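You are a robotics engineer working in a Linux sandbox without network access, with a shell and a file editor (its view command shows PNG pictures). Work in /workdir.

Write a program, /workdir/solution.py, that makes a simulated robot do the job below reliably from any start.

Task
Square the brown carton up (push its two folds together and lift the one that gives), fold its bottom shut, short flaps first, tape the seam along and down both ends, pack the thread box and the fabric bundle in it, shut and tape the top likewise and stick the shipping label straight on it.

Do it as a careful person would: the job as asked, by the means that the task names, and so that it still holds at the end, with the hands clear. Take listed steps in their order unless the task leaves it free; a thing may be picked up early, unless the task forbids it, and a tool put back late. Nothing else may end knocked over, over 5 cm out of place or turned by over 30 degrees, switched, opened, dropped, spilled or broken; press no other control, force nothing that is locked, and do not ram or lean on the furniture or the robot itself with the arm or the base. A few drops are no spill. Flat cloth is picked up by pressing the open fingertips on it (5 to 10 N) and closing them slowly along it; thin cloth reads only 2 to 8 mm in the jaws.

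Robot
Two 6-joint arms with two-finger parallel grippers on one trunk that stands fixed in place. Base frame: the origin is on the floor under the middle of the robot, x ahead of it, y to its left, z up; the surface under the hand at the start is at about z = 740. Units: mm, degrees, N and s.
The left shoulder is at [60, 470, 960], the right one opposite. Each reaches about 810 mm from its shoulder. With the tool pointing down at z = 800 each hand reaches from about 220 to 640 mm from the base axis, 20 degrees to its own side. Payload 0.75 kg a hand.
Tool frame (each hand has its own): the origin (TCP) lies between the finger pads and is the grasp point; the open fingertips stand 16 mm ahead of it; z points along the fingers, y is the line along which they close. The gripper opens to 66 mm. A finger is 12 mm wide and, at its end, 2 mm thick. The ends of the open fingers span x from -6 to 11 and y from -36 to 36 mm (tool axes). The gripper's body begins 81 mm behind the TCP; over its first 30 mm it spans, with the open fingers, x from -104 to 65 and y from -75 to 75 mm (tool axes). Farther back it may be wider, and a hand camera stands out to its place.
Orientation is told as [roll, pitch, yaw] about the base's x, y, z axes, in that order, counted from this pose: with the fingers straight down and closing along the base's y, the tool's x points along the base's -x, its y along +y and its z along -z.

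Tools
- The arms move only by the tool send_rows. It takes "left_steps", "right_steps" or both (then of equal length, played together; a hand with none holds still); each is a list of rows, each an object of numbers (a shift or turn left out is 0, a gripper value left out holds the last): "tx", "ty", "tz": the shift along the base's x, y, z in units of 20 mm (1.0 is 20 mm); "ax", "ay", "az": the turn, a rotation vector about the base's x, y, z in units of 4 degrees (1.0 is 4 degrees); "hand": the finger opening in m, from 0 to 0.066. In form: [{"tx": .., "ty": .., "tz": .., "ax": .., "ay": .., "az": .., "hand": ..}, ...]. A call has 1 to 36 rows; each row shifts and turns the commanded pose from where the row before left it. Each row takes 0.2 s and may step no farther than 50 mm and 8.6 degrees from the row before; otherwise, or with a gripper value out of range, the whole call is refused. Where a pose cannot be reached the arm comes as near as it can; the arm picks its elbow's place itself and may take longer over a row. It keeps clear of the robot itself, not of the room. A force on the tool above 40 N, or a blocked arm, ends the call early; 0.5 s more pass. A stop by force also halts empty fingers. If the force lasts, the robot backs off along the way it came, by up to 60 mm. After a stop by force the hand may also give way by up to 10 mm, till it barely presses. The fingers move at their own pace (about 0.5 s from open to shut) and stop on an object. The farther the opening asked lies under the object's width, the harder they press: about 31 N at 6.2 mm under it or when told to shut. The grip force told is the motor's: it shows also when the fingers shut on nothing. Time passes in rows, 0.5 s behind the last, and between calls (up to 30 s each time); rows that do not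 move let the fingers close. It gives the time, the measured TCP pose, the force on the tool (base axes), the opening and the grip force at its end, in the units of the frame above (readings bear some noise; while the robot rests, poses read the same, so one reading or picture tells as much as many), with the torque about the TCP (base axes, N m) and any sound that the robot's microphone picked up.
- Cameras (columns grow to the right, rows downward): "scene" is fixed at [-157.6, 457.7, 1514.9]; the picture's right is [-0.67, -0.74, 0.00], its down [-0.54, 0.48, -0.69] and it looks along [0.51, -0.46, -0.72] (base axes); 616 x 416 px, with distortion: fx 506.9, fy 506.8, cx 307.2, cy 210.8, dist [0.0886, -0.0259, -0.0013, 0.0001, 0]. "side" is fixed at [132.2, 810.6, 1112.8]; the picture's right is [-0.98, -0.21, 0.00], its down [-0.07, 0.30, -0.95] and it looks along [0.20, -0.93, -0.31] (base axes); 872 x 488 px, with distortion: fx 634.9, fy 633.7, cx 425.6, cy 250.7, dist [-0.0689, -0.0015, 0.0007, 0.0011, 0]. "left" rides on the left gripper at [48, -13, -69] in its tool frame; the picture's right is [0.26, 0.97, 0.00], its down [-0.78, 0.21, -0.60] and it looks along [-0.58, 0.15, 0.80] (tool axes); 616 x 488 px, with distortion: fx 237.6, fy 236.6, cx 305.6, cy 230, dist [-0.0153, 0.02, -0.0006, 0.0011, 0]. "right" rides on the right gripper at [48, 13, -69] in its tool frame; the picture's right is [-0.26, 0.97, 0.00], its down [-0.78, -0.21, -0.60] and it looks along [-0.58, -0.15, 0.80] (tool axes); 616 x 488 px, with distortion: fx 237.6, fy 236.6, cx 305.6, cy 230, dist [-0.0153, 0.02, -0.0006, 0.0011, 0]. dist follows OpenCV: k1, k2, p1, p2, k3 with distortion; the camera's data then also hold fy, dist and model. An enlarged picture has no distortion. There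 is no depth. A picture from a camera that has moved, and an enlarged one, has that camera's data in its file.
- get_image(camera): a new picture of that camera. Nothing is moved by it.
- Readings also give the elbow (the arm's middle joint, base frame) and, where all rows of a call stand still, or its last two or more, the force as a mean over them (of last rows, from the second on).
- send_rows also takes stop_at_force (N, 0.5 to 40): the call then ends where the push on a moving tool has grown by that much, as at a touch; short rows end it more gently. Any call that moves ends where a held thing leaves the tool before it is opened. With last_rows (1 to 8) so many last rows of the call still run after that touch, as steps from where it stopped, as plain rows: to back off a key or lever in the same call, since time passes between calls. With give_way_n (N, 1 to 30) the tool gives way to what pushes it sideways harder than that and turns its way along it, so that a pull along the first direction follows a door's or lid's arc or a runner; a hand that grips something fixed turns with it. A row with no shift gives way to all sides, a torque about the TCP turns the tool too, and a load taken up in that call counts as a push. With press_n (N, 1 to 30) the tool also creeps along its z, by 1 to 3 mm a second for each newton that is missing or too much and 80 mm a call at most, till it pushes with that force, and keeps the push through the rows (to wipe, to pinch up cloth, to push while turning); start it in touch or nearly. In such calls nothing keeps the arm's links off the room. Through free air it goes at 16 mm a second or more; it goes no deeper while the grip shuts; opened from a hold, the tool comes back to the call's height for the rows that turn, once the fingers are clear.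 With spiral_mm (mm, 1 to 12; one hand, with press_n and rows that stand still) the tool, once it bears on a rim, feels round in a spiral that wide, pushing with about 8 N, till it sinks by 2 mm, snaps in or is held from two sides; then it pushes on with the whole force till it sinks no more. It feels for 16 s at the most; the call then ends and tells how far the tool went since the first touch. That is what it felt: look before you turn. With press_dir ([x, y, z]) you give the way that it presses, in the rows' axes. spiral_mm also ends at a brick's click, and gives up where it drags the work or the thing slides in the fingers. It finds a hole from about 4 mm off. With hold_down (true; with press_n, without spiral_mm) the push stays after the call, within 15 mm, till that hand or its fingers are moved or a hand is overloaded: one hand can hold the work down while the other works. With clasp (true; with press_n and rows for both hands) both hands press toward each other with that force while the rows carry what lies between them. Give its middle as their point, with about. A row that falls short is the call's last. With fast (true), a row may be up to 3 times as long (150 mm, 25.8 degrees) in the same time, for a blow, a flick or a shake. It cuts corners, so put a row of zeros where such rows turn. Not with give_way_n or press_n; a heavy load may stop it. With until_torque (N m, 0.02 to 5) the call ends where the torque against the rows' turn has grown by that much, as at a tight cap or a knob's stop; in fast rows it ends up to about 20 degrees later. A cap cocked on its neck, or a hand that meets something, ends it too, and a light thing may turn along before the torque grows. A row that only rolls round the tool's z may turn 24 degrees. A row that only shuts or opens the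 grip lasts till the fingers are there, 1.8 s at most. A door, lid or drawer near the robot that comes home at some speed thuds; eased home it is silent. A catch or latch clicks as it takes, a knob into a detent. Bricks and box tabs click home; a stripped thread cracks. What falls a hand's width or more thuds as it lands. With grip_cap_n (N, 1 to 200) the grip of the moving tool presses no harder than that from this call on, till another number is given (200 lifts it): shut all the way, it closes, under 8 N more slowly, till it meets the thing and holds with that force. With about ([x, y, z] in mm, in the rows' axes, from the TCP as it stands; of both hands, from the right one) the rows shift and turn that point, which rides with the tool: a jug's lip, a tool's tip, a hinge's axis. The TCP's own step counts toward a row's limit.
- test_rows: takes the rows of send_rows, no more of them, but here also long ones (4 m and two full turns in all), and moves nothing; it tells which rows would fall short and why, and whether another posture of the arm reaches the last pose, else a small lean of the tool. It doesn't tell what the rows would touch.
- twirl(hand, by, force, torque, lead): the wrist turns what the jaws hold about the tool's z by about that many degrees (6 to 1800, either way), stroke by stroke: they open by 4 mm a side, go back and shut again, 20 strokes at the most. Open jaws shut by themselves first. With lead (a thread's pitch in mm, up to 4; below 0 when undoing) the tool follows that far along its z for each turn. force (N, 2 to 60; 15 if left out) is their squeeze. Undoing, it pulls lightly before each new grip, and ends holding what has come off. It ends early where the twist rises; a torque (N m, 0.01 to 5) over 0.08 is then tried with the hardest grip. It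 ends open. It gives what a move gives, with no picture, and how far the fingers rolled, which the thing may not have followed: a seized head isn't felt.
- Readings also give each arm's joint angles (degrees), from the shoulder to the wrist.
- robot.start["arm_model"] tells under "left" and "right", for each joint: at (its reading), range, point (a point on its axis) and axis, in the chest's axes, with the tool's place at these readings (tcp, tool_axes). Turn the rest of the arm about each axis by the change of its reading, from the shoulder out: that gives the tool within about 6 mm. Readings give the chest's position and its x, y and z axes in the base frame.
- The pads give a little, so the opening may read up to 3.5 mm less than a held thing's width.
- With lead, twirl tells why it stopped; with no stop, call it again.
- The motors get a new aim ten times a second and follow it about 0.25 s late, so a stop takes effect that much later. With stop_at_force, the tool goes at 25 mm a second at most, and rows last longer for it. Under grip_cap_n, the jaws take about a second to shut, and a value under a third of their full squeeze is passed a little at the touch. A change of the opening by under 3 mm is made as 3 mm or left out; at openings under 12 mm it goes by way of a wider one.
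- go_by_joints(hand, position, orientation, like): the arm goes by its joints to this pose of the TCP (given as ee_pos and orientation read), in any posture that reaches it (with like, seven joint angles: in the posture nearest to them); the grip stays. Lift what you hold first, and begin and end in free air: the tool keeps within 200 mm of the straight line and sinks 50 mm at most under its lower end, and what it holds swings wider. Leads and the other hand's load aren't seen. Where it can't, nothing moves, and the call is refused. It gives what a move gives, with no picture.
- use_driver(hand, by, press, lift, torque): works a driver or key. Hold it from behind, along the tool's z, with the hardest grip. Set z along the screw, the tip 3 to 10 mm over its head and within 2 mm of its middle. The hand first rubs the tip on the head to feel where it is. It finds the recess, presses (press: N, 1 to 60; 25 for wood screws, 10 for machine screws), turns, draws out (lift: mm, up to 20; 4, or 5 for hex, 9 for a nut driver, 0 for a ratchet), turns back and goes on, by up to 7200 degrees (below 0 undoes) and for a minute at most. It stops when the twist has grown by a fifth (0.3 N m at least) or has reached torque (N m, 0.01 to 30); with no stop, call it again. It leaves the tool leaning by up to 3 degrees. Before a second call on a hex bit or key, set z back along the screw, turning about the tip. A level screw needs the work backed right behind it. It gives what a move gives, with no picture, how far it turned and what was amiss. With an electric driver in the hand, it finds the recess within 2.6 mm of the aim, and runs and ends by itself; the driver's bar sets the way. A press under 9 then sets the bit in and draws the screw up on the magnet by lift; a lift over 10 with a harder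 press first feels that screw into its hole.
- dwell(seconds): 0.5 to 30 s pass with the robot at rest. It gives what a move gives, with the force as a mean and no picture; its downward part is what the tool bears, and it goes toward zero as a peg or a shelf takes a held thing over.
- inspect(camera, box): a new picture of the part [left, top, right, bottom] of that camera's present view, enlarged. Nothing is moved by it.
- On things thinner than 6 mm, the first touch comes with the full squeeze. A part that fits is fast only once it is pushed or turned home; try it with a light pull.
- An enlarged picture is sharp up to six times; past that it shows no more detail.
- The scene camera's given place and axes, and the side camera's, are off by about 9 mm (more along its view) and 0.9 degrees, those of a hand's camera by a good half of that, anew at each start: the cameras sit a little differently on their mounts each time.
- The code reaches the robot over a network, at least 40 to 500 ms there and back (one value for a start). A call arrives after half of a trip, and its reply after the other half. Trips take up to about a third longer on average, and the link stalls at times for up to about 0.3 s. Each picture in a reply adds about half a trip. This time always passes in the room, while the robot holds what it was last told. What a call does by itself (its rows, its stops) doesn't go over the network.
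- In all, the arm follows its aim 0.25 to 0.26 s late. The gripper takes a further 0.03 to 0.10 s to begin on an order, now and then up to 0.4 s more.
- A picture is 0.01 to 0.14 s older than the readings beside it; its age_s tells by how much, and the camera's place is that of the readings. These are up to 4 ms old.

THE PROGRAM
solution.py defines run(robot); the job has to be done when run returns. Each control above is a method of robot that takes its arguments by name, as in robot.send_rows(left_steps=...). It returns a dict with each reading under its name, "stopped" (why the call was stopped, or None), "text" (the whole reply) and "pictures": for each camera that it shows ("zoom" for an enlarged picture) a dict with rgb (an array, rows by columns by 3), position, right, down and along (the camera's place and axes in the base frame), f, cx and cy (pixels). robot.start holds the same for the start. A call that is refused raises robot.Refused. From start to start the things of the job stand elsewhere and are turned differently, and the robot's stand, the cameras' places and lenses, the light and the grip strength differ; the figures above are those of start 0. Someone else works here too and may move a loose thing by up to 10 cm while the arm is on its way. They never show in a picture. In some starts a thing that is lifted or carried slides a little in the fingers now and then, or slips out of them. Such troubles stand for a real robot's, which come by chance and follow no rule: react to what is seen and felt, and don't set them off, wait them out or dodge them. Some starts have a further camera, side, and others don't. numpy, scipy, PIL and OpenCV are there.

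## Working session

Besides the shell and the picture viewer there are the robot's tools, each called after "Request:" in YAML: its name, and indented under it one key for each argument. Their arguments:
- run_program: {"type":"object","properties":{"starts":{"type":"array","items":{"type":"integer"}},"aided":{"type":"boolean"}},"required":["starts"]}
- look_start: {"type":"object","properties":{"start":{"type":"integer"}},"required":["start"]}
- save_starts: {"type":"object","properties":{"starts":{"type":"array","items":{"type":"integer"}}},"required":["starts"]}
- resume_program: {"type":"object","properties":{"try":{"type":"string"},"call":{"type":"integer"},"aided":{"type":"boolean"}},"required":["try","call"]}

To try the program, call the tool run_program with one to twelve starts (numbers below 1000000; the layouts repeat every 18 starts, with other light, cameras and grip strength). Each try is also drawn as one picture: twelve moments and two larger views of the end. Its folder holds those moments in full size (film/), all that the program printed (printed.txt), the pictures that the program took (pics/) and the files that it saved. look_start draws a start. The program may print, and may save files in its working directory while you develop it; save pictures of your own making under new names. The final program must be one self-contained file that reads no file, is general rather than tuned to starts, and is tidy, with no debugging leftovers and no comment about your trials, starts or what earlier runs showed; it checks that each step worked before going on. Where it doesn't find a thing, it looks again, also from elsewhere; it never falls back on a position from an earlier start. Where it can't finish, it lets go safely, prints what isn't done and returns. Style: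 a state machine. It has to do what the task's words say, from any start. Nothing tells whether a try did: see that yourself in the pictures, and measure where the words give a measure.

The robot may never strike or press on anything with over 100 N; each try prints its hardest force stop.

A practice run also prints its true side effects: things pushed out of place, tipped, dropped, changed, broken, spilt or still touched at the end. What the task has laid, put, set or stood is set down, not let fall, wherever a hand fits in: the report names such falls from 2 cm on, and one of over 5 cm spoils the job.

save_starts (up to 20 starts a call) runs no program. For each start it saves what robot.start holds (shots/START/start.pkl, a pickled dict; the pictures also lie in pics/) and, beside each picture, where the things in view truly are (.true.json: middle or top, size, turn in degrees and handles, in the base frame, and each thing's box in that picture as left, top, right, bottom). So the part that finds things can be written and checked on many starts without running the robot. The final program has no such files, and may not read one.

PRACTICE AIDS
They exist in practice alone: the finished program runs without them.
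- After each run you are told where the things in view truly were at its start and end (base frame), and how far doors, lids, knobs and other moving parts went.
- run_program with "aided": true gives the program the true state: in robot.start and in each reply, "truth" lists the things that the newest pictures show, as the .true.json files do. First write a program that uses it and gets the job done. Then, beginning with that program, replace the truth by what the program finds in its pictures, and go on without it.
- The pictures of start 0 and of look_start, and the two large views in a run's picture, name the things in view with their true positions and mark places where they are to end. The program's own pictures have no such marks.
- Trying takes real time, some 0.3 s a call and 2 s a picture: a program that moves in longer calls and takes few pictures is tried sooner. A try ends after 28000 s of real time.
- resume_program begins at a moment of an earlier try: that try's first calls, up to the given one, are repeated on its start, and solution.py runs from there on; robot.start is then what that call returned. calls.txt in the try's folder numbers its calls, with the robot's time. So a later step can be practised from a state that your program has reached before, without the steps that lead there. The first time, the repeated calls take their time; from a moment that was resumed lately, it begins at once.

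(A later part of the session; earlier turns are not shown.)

Request:
run_program:
  starts: [204,205,206,207,208,209]

```text
start 204: the program ran to its end; ended at 909 s after 468 calls; force stops 0; side effects: none; picture: runs/093_start204/film.png
truly, at the start (base frame, mm): brown carton middle [474.0, 30.0, 742.0], turned -80.0 degrees; thread box middle [564.0, 232.0, 762.0], turned -7.0 degrees; brown carton inside top [430.0, 22.0, 818.0], turned -80.0 degrees; fabric bundle middle [538.0, -492.0, 759.0], turned 11.0 degrees; shipping label middle [690.0, 297.0, 815.0], turned -93.0 degrees; brown carton left bottom flap middle [385.0, 44.0, 748.0], turned to 0.0 degrees (shut 90.0, open 0.0); brown carton left wall middle [469.0, 59.0, 748.0], turned to 2.0 degrees (shut 90.0, open 0.0); brown carton front bottom flap middle [387.0, 14.0, 742.0], turned to 0.0 degrees (shut 90.0, open 0.0); brown carton left top flap middle [553.0, 74.0, 748.0], turned to 0.0 degrees (shut 90.0, open 0.0); brown carton back bottom flap middle [413.0, -134.0, 751.0], turned to 0.0 degrees (shut 90.0, open 0.0); brown carton right bottom flap middle [422.0, -162.0, 744.0], turned to -0.0 degrees (shut 90.0, open 0.0); brown carton front top flap middle [562.0, 45.0, 742.0], turned to 0.0 degrees (shut 90.0, open 0.0); brown carton back wall middle [501.0, -118.0, 751.0], turned to 178.0 degrees (shut 90.0, open 0.0); brown carton right wall middle [506.0, -148.0, 744.0], turned to 2.0 degrees (shut 90.0, open 0.0); brown carton back top flap middle [588.0, -102.0, 751.0], turned to 0.0 degrees (shut 90.0, open 0.0); brown carton right top flap middle [590.0, -132.0, 744.0], turned to -0.0 degrees (shut 90.0, open 0.0)
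truly, at the end (base frame, mm): brown carton middle [432.0, -117.0, 792.0], turned 167.0 degrees; thread box middle [439.0, -84.0, 769.0], turned -10.0 degrees; brown carton inside top [448.0, -42.0, 748.0], turned 167.0 degrees; fabric bundle middle [452.0, 2.0, 766.0], turned -13.0 degrees; shipping label middle [465.0, -12.0, 845.0], turned -101.0 degrees; brown carton right top flap middle [383.0, -29.0, 839.0], turned to 90.0 degrees (shut 90.0, open 0.0); brown carton front top flap middle [440.0, -80.0, 843.0], turned to 90.2 degrees (shut 90.0, open 0.0); brown carton right wall middle [346.0, -20.0, 792.0], turned to 91.8 degrees (shut 90.0, open 0.0); brown carton back top flap middle [461.0, -6.0, 843.0], turned to 90.3 degrees (shut 90.0, open 0.0); brown carton left top flap middle [518.0, -57.0, 839.0], turned to 90.0 degrees (shut 90.0, open 0.0); brown carton back wall middle [470.0, 32.0, 792.0], turned to 88.2 degrees (shut 90.0, open 0.0); brown carton front bottom flap middle [440.0, -80.0, 742.0], turned to 90.0 degrees (shut 90.0, open 0.0); brown carton left wall middle [555.0, -66.0, 792.0], turned to 91.8 degrees (shut 90.0, open 0.0); brown carton back bottom flap middle [461.0, -6.0, 742.0], turned to 90.0 degrees (shut 90.0, open 0.0)
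truly, parts that move: brown carton left bottom flap turns from 90 (shut) to 0 (open) degrees: 0 at the start, -19.4 to 134.9 on the way, 89.7 at the end; brown carton left wall turns from 90 (shut) to 0 (open) degrees: 2 at the start, 2 to 135 on the way, 91.8 at the end; brown carton front bottom flap turns from 90 (shut) to 0 (open) degrees: 0 at the start, -71.4 to 90.3 on the way, 90 at the end; brown carton left top flap turns from 90 (shut) to 0 (open) degrees: 0 at the start, 0 to 120.3 on the way, 90 at the end; brown carton back bottom flap turns from 90 (shut) to 0 (open) degrees: 0 at the start, -49.1 to 90.3 on the way, 90 at the end; brown carton right bottom flap turns from 90 (shut) to 0 (open) degrees: -0 at the start, -18.8 to 131.6 on the way, 89.7 at the end; brown carton front top flap turns from 90 (shut) to 0 (open) degrees: 0 at the start, -69.6 to 90.3 on the way, 90.2 at the end; brown carton back wall turns from 90 (shut) to 0 (open) degrees: 178 at the start, 45 to 178 on the way, 88.2 at the end
Done.

start 205: the program ran to its end; ended at 893 s after 445 calls; force stops 0; side effects: none; picture: runs/093_start205/film.png
truly, at the start (base frame, mm): brown carton middle [472.0, 78.0, 742.0], turned -89.0 degrees; thread box middle [398.0, 299.0, 762.0], turned -66.0 degrees; brown carton inside top [427.0, 77.0, 818.0], turned -89.0 degrees; fabric bundle middle [520.0, -457.0, 759.0], turned -173.0 degrees; shipping label middle [639.0, 310.0, 815.0], turned -102.0 degrees; label feeder middle [664.0, 305.0, 777.0], turned -102.0 degrees; brown carton left wall middle [471.0, 108.0, 748.0], turned to 2.0 degrees (shut 90.0, open 0.0); brown carton left bottom flap middle [386.0, 106.0, 748.0], turned to 0.0 degrees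 (shut 90.0, open 0.0); brown carton left top flap middle [556.0, 109.0, 748.0], turned to 0.0 degrees (shut 90.0, open 0.0); brown carton back bottom flap middle [386.0, -74.0, 751.0], turned to 0.0 degrees (shut 90.0, open 0.0); brown carton front bottom flap middle [383.0, 76.0, 742.0], turned to 0.0 degrees (shut 90.0, open 0.0); brown carton right bottom flap middle [390.0, -104.0, 744.0], turned to -0.0 degrees (shut 90.0, open 0.0); brown carton front top flap middle [561.0, 79.0, 742.0], turned to 0.0 degrees (shut 90.0, open 0.0); brown carton back wall middle [474.0, -72.0, 751.0], turned to 178.0 degrees (shut 90.0, open 0.0); brown carton right wall middle [475.0, -103.0, 744.0], turned to 2.0 degrees (shut 90.0, open 0.0); brown carton back top flap middle [563.0, -71.0, 751.0], turned to 0.0 degrees (shut 90.0, open 0.0)
truly, at the end (base frame, mm): brown carton middle [411.0, -114.0, 792.0], turned 163.0 degrees; thread box middle [415.0, -83.0, 769.0], turned -18.0 degrees; brown carton inside top [434.0, -41.0, 748.0], turned 163.0 degrees; fabric bundle middle [446.0, 2.0, 766.0], turned 163.0 degrees; shipping label middle [452.0, -18.0, 845.0], turned -108.0 degrees; brown carton right top flap middle [371.0, -22.0, 839.0], turned to 90.0 degrees (shut 90.0, open 0.0); brown carton front top flap middle [423.0, -78.0, 843.0], turned to 90.1 degrees (shut 90.0, open 0.0); brown carton back top flap middle [450.0, -5.0, 843.0], turned to 90.3 degrees (shut 90.0, open 0.0); brown carton right wall middle [335.0, -9.0, 792.0], turned to 91.7 degrees (shut 90.0, open 0.0); brown carton left top flap middle [502.0, -61.0, 839.0], turned to 90.0 degrees (shut 90.0, open 0.0); brown carton back wall middle [462.0, 31.0, 792.0], turned to 88.3 degrees (shut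 90.0, open 0.0); brown carton right bottom flap middle [371.0, -22.0, 745.0], turned to 89.7 degrees (shut 90.0, open 0.0); brown carton front bottom flap middle [423.0, -78.0, 742.0], turned to 90.0 degrees (shut 90.0, open 0.0); brown carton left wall middle [538.0, -73.0, 792.0], turned to 91.7 degrees (shut 90.0, open 0.0); brown carton back bottom flap middle [450.0, -5.0, 742.0], turned to 90.0 degrees (shut 90.0, open 0.0)
truly, parts that move: brown carton left wall turns from 90 (shut) to 0 (open) degrees: 2 at the start, 2 to 135 on the way, 91.7 at the end; brown carton left bottom flap turns from 90 (shut) to 0 (open) degrees: 0 at the start, -19.1 to 135.4 on the way, 89.7 at the end; brown carton left top flap turns from 90 (shut) to 0 (open) degrees: 0 at the start, 0 to 121.4 on the way, 90 at the end; brown carton back bottom flap turns from 90 (shut) to 0 (open) degrees: 0 at the start, -47.9 to 90.3 on the way, 90 at the end; brown carton front bottom flap turns from 90 (shut) to 0 (open) degrees: 0 at the start, -71 to 90.3 on the way, 90 at the end; brown carton right bottom flap turns from 90 (shut) to 0 (open) degrees: -0 at the start, -17.4 to 136.8 on the way, 89.7 at the end; brown carton front top flap turns from 90 (shut) to 0 (open) degrees: 0 at the start, -70.3 to 90.3 on the way, 90.1 at the end; brown carton back wall turns from 90 (shut) to 0 (open) degrees: 178 at the start, 45 to 178 on the way, 88.3 at the end
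Done.

start 206: the program ran to its end; ended at 1331 s after 699 calls; force stops 0; side effects: none; picture: runs/093_start206/film.png
truly, at the start (base frame, mm): brown carton middle [445.0, 10.0, 742.0], turned -90.0 degrees; thread box middle [351.0, 240.0, 762.0], turned 161.0 degrees; brown carton inside top [400.0, 10.0, 818.0], turned -90.0 degrees; fabric bundle middle [565.0, -490.0, 759.0], turned 2.0 degrees; shipping label middle [585.0, 275.0, 815.0], turned -90.0 degrees; brown carton left bottom flap middle [360.0, 40.0, 748.0], turned to 0.0 degrees (shut 90.0, open 0.0); brown carton left wall middle [445.0, 40.0, 748.0], turned to 2.0 degrees (shut 90.0, open 0.0); brown carton back bottom flap middle [356.0, -140.0, 751.0], turned to 0.0 degrees (shut 90.0, open 0.0); brown carton front bottom flap middle [356.0, 10.0, 742.0], turned to 0.0 degrees (shut 90.0, open 0.0); brown carton right bottom flap middle [360.0, -170.0, 744.0], turned to -0.0 degrees (shut 90.0, open 0.0); brown carton left top flap middle [530.0, 40.0, 748.0], turned to 0.0 degrees (shut 90.0, open 0.0); brown carton back wall middle [445.0, -140.0, 751.0], turned to 178.0 degrees (shut 90.0, open 0.0); brown carton right wall middle [445.0, -170.0, 744.0], turned to 2.0 degrees (shut 90.0, open 0.0); brown carton front top flap middle [534.0, 10.0, 742.0], turned to 0.0 degrees (shut 90.0, open 0.0); label feeder middle [611.0, 275.0, 777.0], turned -90.0 degrees; brown carton back top flap middle [534.0, -140.0, 751.0], turned to 0.0 degrees (shut 90.0, open 0.0)
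truly, at the end (base frame, mm): brown carton middle [404.0, -115.0, 792.0], turned 166.0 degrees; thread box middle [412.0, -85.0, 769.0], turned 167.0 degrees; brown carton inside top [423.0, -40.0, 748.0], turned 166.0 degrees; fabric bundle middle [432.0, 0.0, 766.0], turned -13.0 degrees; shipping label middle [441.0, -11.0, 845.0], turned -103.0 degrees; brown carton right top flap middle [358.0, -25.0, 839.0], turned to 90.0 degrees (shut 90.0, open 0.0); brown carton front top flap middle [414.0, -77.0, 843.0], turned to 90.2 degrees (shut 90.0, open 0.0); brown carton back top flap middle [437.0, -4.0, 843.0], turned to 90.3 degrees (shut 90.0, open 0.0); brown carton right wall middle [321.0, -15.0, 792.0], turned to 91.7 degrees (shut 90.0, open 0.0); brown carton left top flap middle [492.0, -56.0, 839.0], turned to 90.0 degrees (shut 90.0, open 0.0); brown carton back wall middle [446.0, 34.0, 792.0], turned to 88.3 degrees (shut 90.0, open 0.0); brown carton front bottom flap middle [414.0, -77.0, 742.0], turned to 90.0 degrees (shut 90.0, open 0.0); brown carton left wall middle [529.0, -66.0, 792.0], turned to 91.7 degrees (shut 90.0, open 0.0); brown carton back bottom flap middle [437.0, -4.0, 742.0], turned to 90.0 degrees (shut 90.0, open 0.0)
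truly, parts that move: brown carton left bottom flap turns from 90 (shut) to 0 (open) degrees: 0 at the start, -19.7 to 132.4 on the way, 89.7 at the end; brown carton left wall turns from 90 (shut) to 0 (open) degrees: 2 at the start, 2 to 135 on the way, 91.7 at the end; brown carton back bottom flap turns from 90 (shut) to 0 (open) degrees: 0 at the start, -49.1 to 90.3 on the way, 90 at the end; brown carton front bottom flap turns from 90 (shut) to 0 (open) degrees: 0 at the start, -71.4 to 90.3 on the way, 90 at the end; brown carton right bottom flap turns from 90 (shut) to 0 (open) degrees: -0 at the start, -16.8 to 130.7 on the way, 89.7 at the end; brown carton left top flap turns from 90 (shut) to 0 (open) degrees: 0 at the start, 0 to 119.9 on the way, 90 at the end; brown carton back wall turns from 90 (shut) to 0 (open) degrees: 178 at the start, 45 to 178 on the way, 88.3 at the end; brown carton right wall turns from 90 (shut) to 0 (open) degrees: 2 at the start, 2 to 135 on the way, 91.7 at the end
pack: a thing slipped out of the fingers
pack: missed the thread box
take_gun: a thing slipped out of the fingers
take_gun: a thing slipped out of the fingers
tape_near_half: the tape did not stick to the near end
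Done.

start 207: the program ran to its end; ended at 974 s after 513 calls; force stops 0; side effects: none; picture: runs/093_start207/film.png
truly, at the start (base frame, mm): brown carton middle [390.0, 3.0, 742.0], turned -111.0 degrees; thread box middle [341.0, 289.0, 762.0], turned -83.0 degrees; brown carton inside top [348.0, 19.0, 818.0], turned -111.0 degrees; fabric bundle middle [465.0, -490.0, 759.0], turned 2.0 degrees; shipping label middle [485.0, 275.0, 815.0], turned -90.0 degrees; brown carton back wall middle [337.0, -137.0, 751.0], turned to 178.0 degrees (shut 90.0, open 0.0); brown carton back bottom flap middle [254.0, -106.0, 751.0], turned to 0.0 degrees (shut 90.0, open 0.0); brown carton right wall middle [326.0, -166.0, 744.0], turned to 2.0 degrees (shut 90.0, open 0.0); brown carton left bottom flap middle [321.0, 61.0, 748.0], turned to 0.0 degrees (shut 90.0, open 0.0); brown carton left wall middle [401.0, 31.0, 748.0], turned to 2.0 degrees (shut 90.0, open 0.0); brown carton back top flap middle [420.0, -169.0, 751.0], turned to 0.0 degrees (shut 90.0, open 0.0); brown carton right bottom flap middle [247.0, -135.0, 744.0], turned to -0.0 degrees (shut 90.0, open 0.0); label feeder middle [511.0, 275.0, 777.0], turned -90.0 degrees; brown carton front bottom flap middle [307.0, 34.0, 742.0], turned to 0.0 degrees (shut 90.0, open 0.0); brown carton left top flap middle [480.0, 1.0, 748.0], turned to 0.0 degrees (shut 90.0, open 0.0); brown carton front top flap middle [473.0, -29.0, 742.0], turned to 0.0 degrees (shut 90.0, open 0.0)
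truly, at the end (base frame, mm): brown carton middle [402.0, -116.0, 792.0], turned 164.0 degrees; thread box middle [412.0, -89.0, 769.0], turned -15.0 degrees; brown carton inside top [423.0, -42.0, 748.0], turned 164.0 degrees; fabric bundle middle [432.0, -4.0, 766.0], turned -15.0 degrees; shipping label middle [442.0, -20.0, 845.0], turned -106.0 degrees; brown carton right top flap middle [359.0, -25.0, 839.0], turned to 90.0 degrees (shut 90.0, open 0.0); brown carton front top flap middle [413.0, -80.0, 843.0], turned to 90.2 degrees (shut 90.0, open 0.0); brown carton back top flap middle [439.0, -7.0, 843.0], turned to 90.3 degrees (shut 90.0, open 0.0); brown carton right wall middle [323.0, -13.0, 792.0], turned to 91.7 degrees (shut 90.0, open 0.0); brown carton left top flap middle [492.0, -61.0, 839.0], turned to 90.0 degrees (shut 90.0, open 0.0); brown carton back wall middle [449.0, 30.0, 792.0], turned to 88.3 degrees (shut 90.0, open 0.0); brown carton right bottom flap middle [359.0, -25.0, 745.0], turned to 89.7 degrees (shut 90.0, open 0.0); brown carton front bottom flap middle [413.0, -79.0, 742.0], turned to 90.0 degrees (shut 90.0, open 0.0); brown carton left wall middle [528.0, -73.0, 792.0], turned to 91.7 degrees (shut 90.0, open 0.0); brown carton back bottom flap middle [439.0, -7.0, 742.0], turned to 90.0 degrees (shut 90.0, open 0.0); brown carton left bottom flap middle [492.0, -61.0, 745.0], turned to 89.7 degrees (shut 90.0, open 0.0)
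truly, parts that move: brown carton back wall turns from 90 (shut) to 0 (open) degrees: 178 at the start, 45 to 178 on the way, 88.3 at the end; brown carton back bottom flap turns from 90 (shut) to 0 (open) degrees: 0 at the start, -46.9 to 90.3 on the way, 90 at the end; brown carton right wall turns from 90 (shut) to 0 (open) degrees: 2 at the start, 2 to 135 on the way, 91.7 at the end; brown carton left bottom flap turns from 90 (shut) to 0 (open) degrees: 0 at the start, -16.3 to 131.5 on the way, 89.7 at the end; brown carton left wall turns from 90 (shut) to 0 (open) degrees: 2 at the start, 2 to 135 on the way, 91.7 at the end; brown carton back top flap turns from 90 (shut) to 0 (open) degrees: 0 at the start, -47.3 to 90.3 on the way, 90.3 at the end; brown carton right bottom flap turns from 90 (shut) to 0 (open) degrees: -0 at the start, -17.5 to 136.1 on the way, 89.7 at the end; brown carton front bottom flap turns from 90 (shut) to 0 (open) degrees: 0 at the start, -71.2 to 90.3 on the way, 90 at the end
snap_open: did not feel the folds
Done.

start 208: the program ran to its end; ended at 1103 s after 471 calls; force stops 0; side effects: none; picture: runs/093_start208/film.png
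truly, at the start (base frame, mm): brown carton middle [445.0, 10.0, 742.0], turned -90.0 degrees; thread box middle [379.0, 229.0, 762.0], turned 172.0 degrees; brown carton inside top [400.0, 10.0, 818.0], turned -90.0 degrees; fabric bundle middle [565.0, -490.0, 759.0], turned 2.0 degrees; shipping label middle [585.0, 275.0, 815.0], turned -90.0 degrees; brown carton back bottom flap middle [356.0, -140.0, 751.0], turned to 0.0 degrees (shut 90.0, open 0.0); brown carton right bottom flap middle [360.0, -170.0, 744.0], turned to -0.0 degrees (shut 90.0, open 0.0); brown carton left bottom flap middle [360.0, 40.0, 748.0], turned to 0.0 degrees (shut 90.0, open 0.0); brown carton front bottom flap middle [356.0, 10.0, 742.0], turned to 0.0 degrees (shut 90.0, open 0.0); brown carton back wall middle [445.0, -140.0, 751.0], turned to 178.0 degrees (shut 90.0, open 0.0); brown carton right wall middle [445.0, -170.0, 744.0], turned to 2.0 degrees (shut 90.0, open 0.0); brown carton left wall middle [445.0, 40.0, 748.0], turned to 2.0 degrees (shut 90.0, open 0.0); brown carton back top flap middle [534.0, -140.0, 751.0], turned to 0.0 degrees (shut 90.0, open 0.0); brown carton right top flap middle [530.0, -170.0, 744.0], turned to -0.0 degrees (shut 90.0, open 0.0); brown carton left top flap middle [530.0, 40.0, 748.0], turned to 0.0 degrees (shut 90.0, open 0.0); brown carton front top flap middle [534.0, 10.0, 742.0], turned to 0.0 degrees (shut 90.0, open 0.0)
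truly, at the end (base frame, mm): brown carton middle [427.0, -105.0, 792.0], turned 170.0 degrees; thread box middle [431.0, -74.0, 769.0], turned 173.0 degrees; brown carton inside top [441.0, -30.0, 748.0], turned 170.0 degrees; fabric bundle middle [445.0, 15.0, 766.0], turned -10.0 degrees; shipping label middle [452.0, -3.0, 845.0], turned -100.0 degrees; brown carton right top flap middle [375.0, -19.0, 839.0], turned to 90.0 degrees (shut 90.0, open 0.0); brown carton front top flap middle [434.0, -68.0, 843.0], turned to 90.1 degrees (shut 90.0, open 0.0); brown carton back top flap middle [452.0, 7.0, 843.0], turned to 90.3 degrees (shut 90.0, open 0.0); brown carton right wall middle [338.0, -11.0, 792.0], turned to 91.7 degrees (shut 90.0, open 0.0); brown carton left top flap middle [511.0, -41.0, 839.0], turned to 90.0 degrees (shut 90.0, open 0.0); brown carton back wall middle [459.0, 45.0, 792.0], turned to 88.3 degrees (shut 90.0, open 0.0); brown carton front bottom flap middle [434.0, -68.0, 742.0], turned to 90.0 degrees (shut 90.0, open 0.0); brown carton back bottom flap middle [452.0, 7.0, 742.0], turned to 90.0 degrees (shut 90.0, open 0.0); brown carton left wall middle [548.0, -49.0, 792.0], turned to 91.7 degrees (shut 90.0, open 0.0)
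truly, parts that move: brown carton back bottom flap turns from 90 (shut) to 0 (open) degrees: 0 at the start, -49.3 to 90.3 on the way, 90 at the end; brown carton right bottom flap turns from 90 (shut) to 0 (open) degrees: -0 at the start, -18.8 to 132.7 on the way, 89.7 at the end; brown carton left bottom flap turns from 90 (shut) to 0 (open) degrees: 0 at the start, -16.3 to 136.7 on the way, 89.7 at the end; brown carton front bottom flap turns from 90 (shut) to 0 (open) degrees: 0 at the start, -71.4 to 90.3 on the way, 90 at the end; brown carton back wall turns from 90 (shut) to 0 (open) degrees: 178 at the start, 45 to 178 on the way, 88.3 at the end; brown carton right wall turns from 90 (shut) to 0 (open) degrees: 2 at the start, 2 to 135 on the way, 91.7 at the end; brown carton left wall turns from 90 (shut) to 0 (open) degrees: 2 at the start, 2 to 135 on the way, 91.7 at the end; brown carton back top flap turns from 90 (shut) to 0 (open) degrees: 0 at the start, -48.7 to 90.3 on the way, 90.3 at the end
Done.

start 209: the program ran to its end; ended at 1009 s after 450 calls; force stops 0; side effects: none; picture: runs/093_start209/film.png
truly, at the start (base frame, mm): thread box middle [363.0, 278.0, 762.0], turned -160.0 degrees; brown carton inside top [473.0, 73.0, 818.0], turned -173.0 degrees; fabric bundle middle [465.0, -490.0, 759.0], turned 2.0 degrees; shipping label middle [485.0, 275.0, 815.0], turned -90.0 degrees; brown carton back top flap middle [340.0, -77.0, 751.0], turned to 0.0 degrees (shut 90.0, open 0.0); brown carton right top flap middle [309.0, -77.0, 744.0], turned to -0.0 degrees (shut 90.0, open 0.0); label feeder middle [511.0, 275.0, 777.0], turned -90.0 degrees; brown carton back wall middle [329.0, 11.0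, 751.0], turned to 178.0 degrees (shut 90.0, open 0.0); brown carton back bottom flap middle [319.0, 99.0, 751.0], turned to 0.0 degrees (shut 90.0, open 0.0); brown carton right wall middle [299.0, 8.0, 744.0], turned to 2.0 degrees (shut 90.0, open 0.0); brown carton right bottom flap middle [289.0, 92.0, 744.0], turned to -0.0 degrees (shut 90.0, open 0.0); brown carton front bottom flap middle [468.0, 117.0, 742.0], turned to 0.0 degrees (shut 90.0, open 0.0); brown carton front top flap middle [489.0, -59.0, 742.0], turned to 0.0 degrees (shut 90.0, open 0.0); brown carton left bottom flap middle [498.0, 117.0, 748.0], turned to 0.0 degrees (shut 90.0, open 0.0); brown carton left top flap middle [518.0, -52.0, 748.0], turned to 0.0 degrees (shut 90.0, open 0.0); red tape gun middle [374.0, -366.0, 769.0], turned 10.0 degrees
truly, at the end (base frame, mm): brown carton middle [421.0, -112.0, 792.0], turned 170.0 degrees; thread box middle [426.0, -79.0, 769.0], turned 173.0 degrees; brown carton inside top [435.0, -36.0, 748.0], turned 170.0 degrees; fabric bundle middle [438.0, 7.0, 766.0], turned -11.0 degrees; shipping label middle [453.0, -9.0, 845.0], turned -101.0 degrees; brown carton right top flap middle [369.0, -25.0, 839.0], turned to 90.0 degrees (shut 90.0, open 0.0); brown carton front top flap middle [428.0, -74.0, 843.0], turned to 90.2 degrees (shut 90.0, open 0.0); brown carton back top flap middle [446.0, 1.0, 843.0], turned to 90.3 degrees (shut 90.0, open 0.0); brown carton right wall middle [332.0, -17.0, 792.0], turned to 91.7 degrees (shut 90.0, open 0.0); brown carton left top flap middle [505.0, -48.0, 839.0], turned to 90.0 degrees (shut 90.0, open 0.0); brown carton back wall middle [453.0, 39.0, 792.0], turned to 88.3 degrees (shut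 90.0, open 0.0); brown carton right bottom flap middle [369.0, -25.0, 745.0], turned to 89.7 degrees (shut 90.0, open 0.0); brown carton front bottom flap middle [428.0, -74.0, 742.0], turned to 90.0 degrees (shut 90.0, open 0.0); brown carton left wall middle [542.0, -56.0, 792.0], turned to 91.7 degrees (shut 90.0, open 0.0); brown carton back bottom flap middle [446.0, 1.0, 742.0], turned to 90.0 degrees (shut 90.0, open 0.0)
truly, parts that move: brown carton back top flap turns from 90 (shut) to 0 (open) degrees: 0 at the start, -48.4 to 90.3 on the way, 90.3 at the end; brown carton right top flap turns from 90 (shut) to 0 (open) degrees: -0 at the start, -0 to 119.6 on the way, 90 at the end; brown carton back wall turns from 90 (shut) to 0 (open) degrees: 178 at the start, 45 to 178 on the way, 88.3 at the end; brown carton back bottom flap turns from 90 (shut) to 0 (open) degrees: 0 at the start, -48.5 to 90.3 on the way, 90 at the end; brown carton right wall turns from 90 (shut) to 0 (open) degrees: 2 at the start, 2 to 135 on the way, 91.7 at the end; brown carton right bottom flap turns from 90 (shut) to 0 (open) degrees: -0 at the start, -18.4 to 135.4 on the way, 89.7 at the end; brown carton front bottom flap turns from 90 (shut) to 0 (open) degrees: 0 at the start, -71.2 to 90.3 on the way, 90 at the end; brown carton front top flap turns from 90 (shut) to 0 (open) degrees: 0 at the start, -71.2 to 90.3 on the way, 90.2 at the end
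Done.
```

Request:
resume_program:
  try: "090_start200"
  call: 507
  aided: true

```text
start 200: the program ran to its end; ended at 1077 s after 0 calls; force stops 0; side effects: none; picture: runs/094_start200/film.png
truly, at the start (base frame, mm): brown carton middle [448.0, 53.0, 742.0], turned -91.0 degrees; thread box middle [337.0, 265.0, 762.0], turned -45.0 degrees; brown carton inside top [404.0, 53.0, 818.0], turned -91.0 degrees; fabric bundle middle [489.0, -447.0, 759.0], turned 2.0 degrees; shipping label middle [485.0, 263.0, 815.0], turned -56.0 degrees; label feeder middle [507.0, 278.0, 777.0], turned -56.0 degrees; brown carton back bottom flap middle [358.0, -96.0, 751.0], turned to 0.0 degrees (shut 90.0, open 0.0); brown carton right bottom flap middle [362.0, -126.0, 744.0], turned to -0.0 degrees (shut 90.0, open 0.0); brown carton back wall middle [447.0, -97.0, 751.0], turned to 178.0 degrees (shut 90.0, open 0.0); brown carton right wall middle [447.0, -127.0, 744.0], turned to 2.0 degrees (shut 90.0, open 0.0); brown carton left wall middle [449.0, 83.0, 748.0], turned to 2.0 degrees (shut 90.0, open 0.0); brown carton left top flap middle [534.0, 82.0, 748.0], turned to 0.0 degrees (shut 90.0, open 0.0); brown carton left bottom flap middle [364.0, 84.0, 748.0], turned to 0.0 degrees (shut 90.0, open 0.0); brown carton front bottom flap middle [360.0, 54.0, 742.0], turned to 0.0 degrees (shut 90.0, open 0.0); brown carton front top flap middle [537.0, 52.0, 742.0], turned to 0.0 degrees (shut 90.0, open 0.0); brown carton back top flap middle [536.0, -98.0, 751.0], turned to 0.0 degrees (shut 90.0, open 0.0)
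truly, at the end (base frame, mm): brown carton middle [412.0, -117.0, 792.0], turned 164.0 degrees; thread box middle [426.0, -86.0, 769.0], turned -12.0 degrees; brown carton inside top [434.0, -43.0, 748.0], turned 164.0 degrees; fabric bundle middle [444.0, -1.0, 766.0], turned -17.0 degrees; shipping label middle [428.0, 220.0, 779.0], turned -56.0 degrees; brown carton right top flap middle [369.0, -26.0, 839.0], turned to 90.0 degrees (shut 90.0, open 0.0); brown carton front top flap middle [423.0, -80.0, 843.0], turned to 90.2 degrees (shut 90.0, open 0.0); brown carton back top flap middle [449.0, -7.0, 843.0], turned to 90.3 degrees (shut 90.0, open 0.0); brown carton right wall middle [333.0, -14.0, 792.0], turned to 91.6 degrees (shut 90.0, open 0.0); brown carton left top flap middle [502.0, -61.0, 839.0], turned to 90.0 degrees (shut 90.0, open 0.0); brown carton back wall middle [459.0, 30.0, 792.0], turned to 88.4 degrees (shut 90.0, open 0.0); brown carton right bottom flap middle [369.0, -26.0, 745.0], turned to 89.7 degrees (shut 90.0, open 0.0); brown carton front bottom flap middle [423.0, -80.0, 742.0], turned to 90.0 degrees (shut 90.0, open 0.0); brown carton left wall middle [538.0, -73.0, 792.0], turned to 91.6 degrees (shut 90.0, open 0.0); brown carton back bottom flap middle [449.0, -7.0, 742.0], turned to 90.0 degrees (shut 90.0, open 0.0)
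truly, parts that move: brown carton back bottom flap turns from 90 (shut) to 0 (open) degrees: 0 at the start, -49.2 to 90.4 on the way, 90 at the end; brown carton right bottom flap turns from 90 (shut) to 0 (open) degrees: -0 at the start, -17.9 to 137.8 on the way, 89.7 at the end; brown carton back wall turns from 90 (shut) to 0 (open) degrees: 178 at the start, 45 to 178 on the way, 88.4 at the end; brown carton right wall turns from 90 (shut) to 0 (open) degrees: 2 at the start, 2 to 135 on the way, 91.6 at the end; brown carton left wall turns from 90 (shut) to 0 (open) degrees: 2 at the start, 2 to 135 on the way, 91.6 at the end; brown carton left top flap turns from 90 (shut) to 0 (open) degrees: 0 at the start, 0 to 120.5 on the way, 90 at the end; brown carton left bottom flap turns from 90 (shut) to 0 (open) degrees: 0 at the start, -18.9 to 134.1 on the way, 89.7 at the end; brown carton front bottom flap turns from 90 (shut) to 0 (open) degrees: 0 at the start, -71.1 to 90.3 on the way, 90 at the end
```

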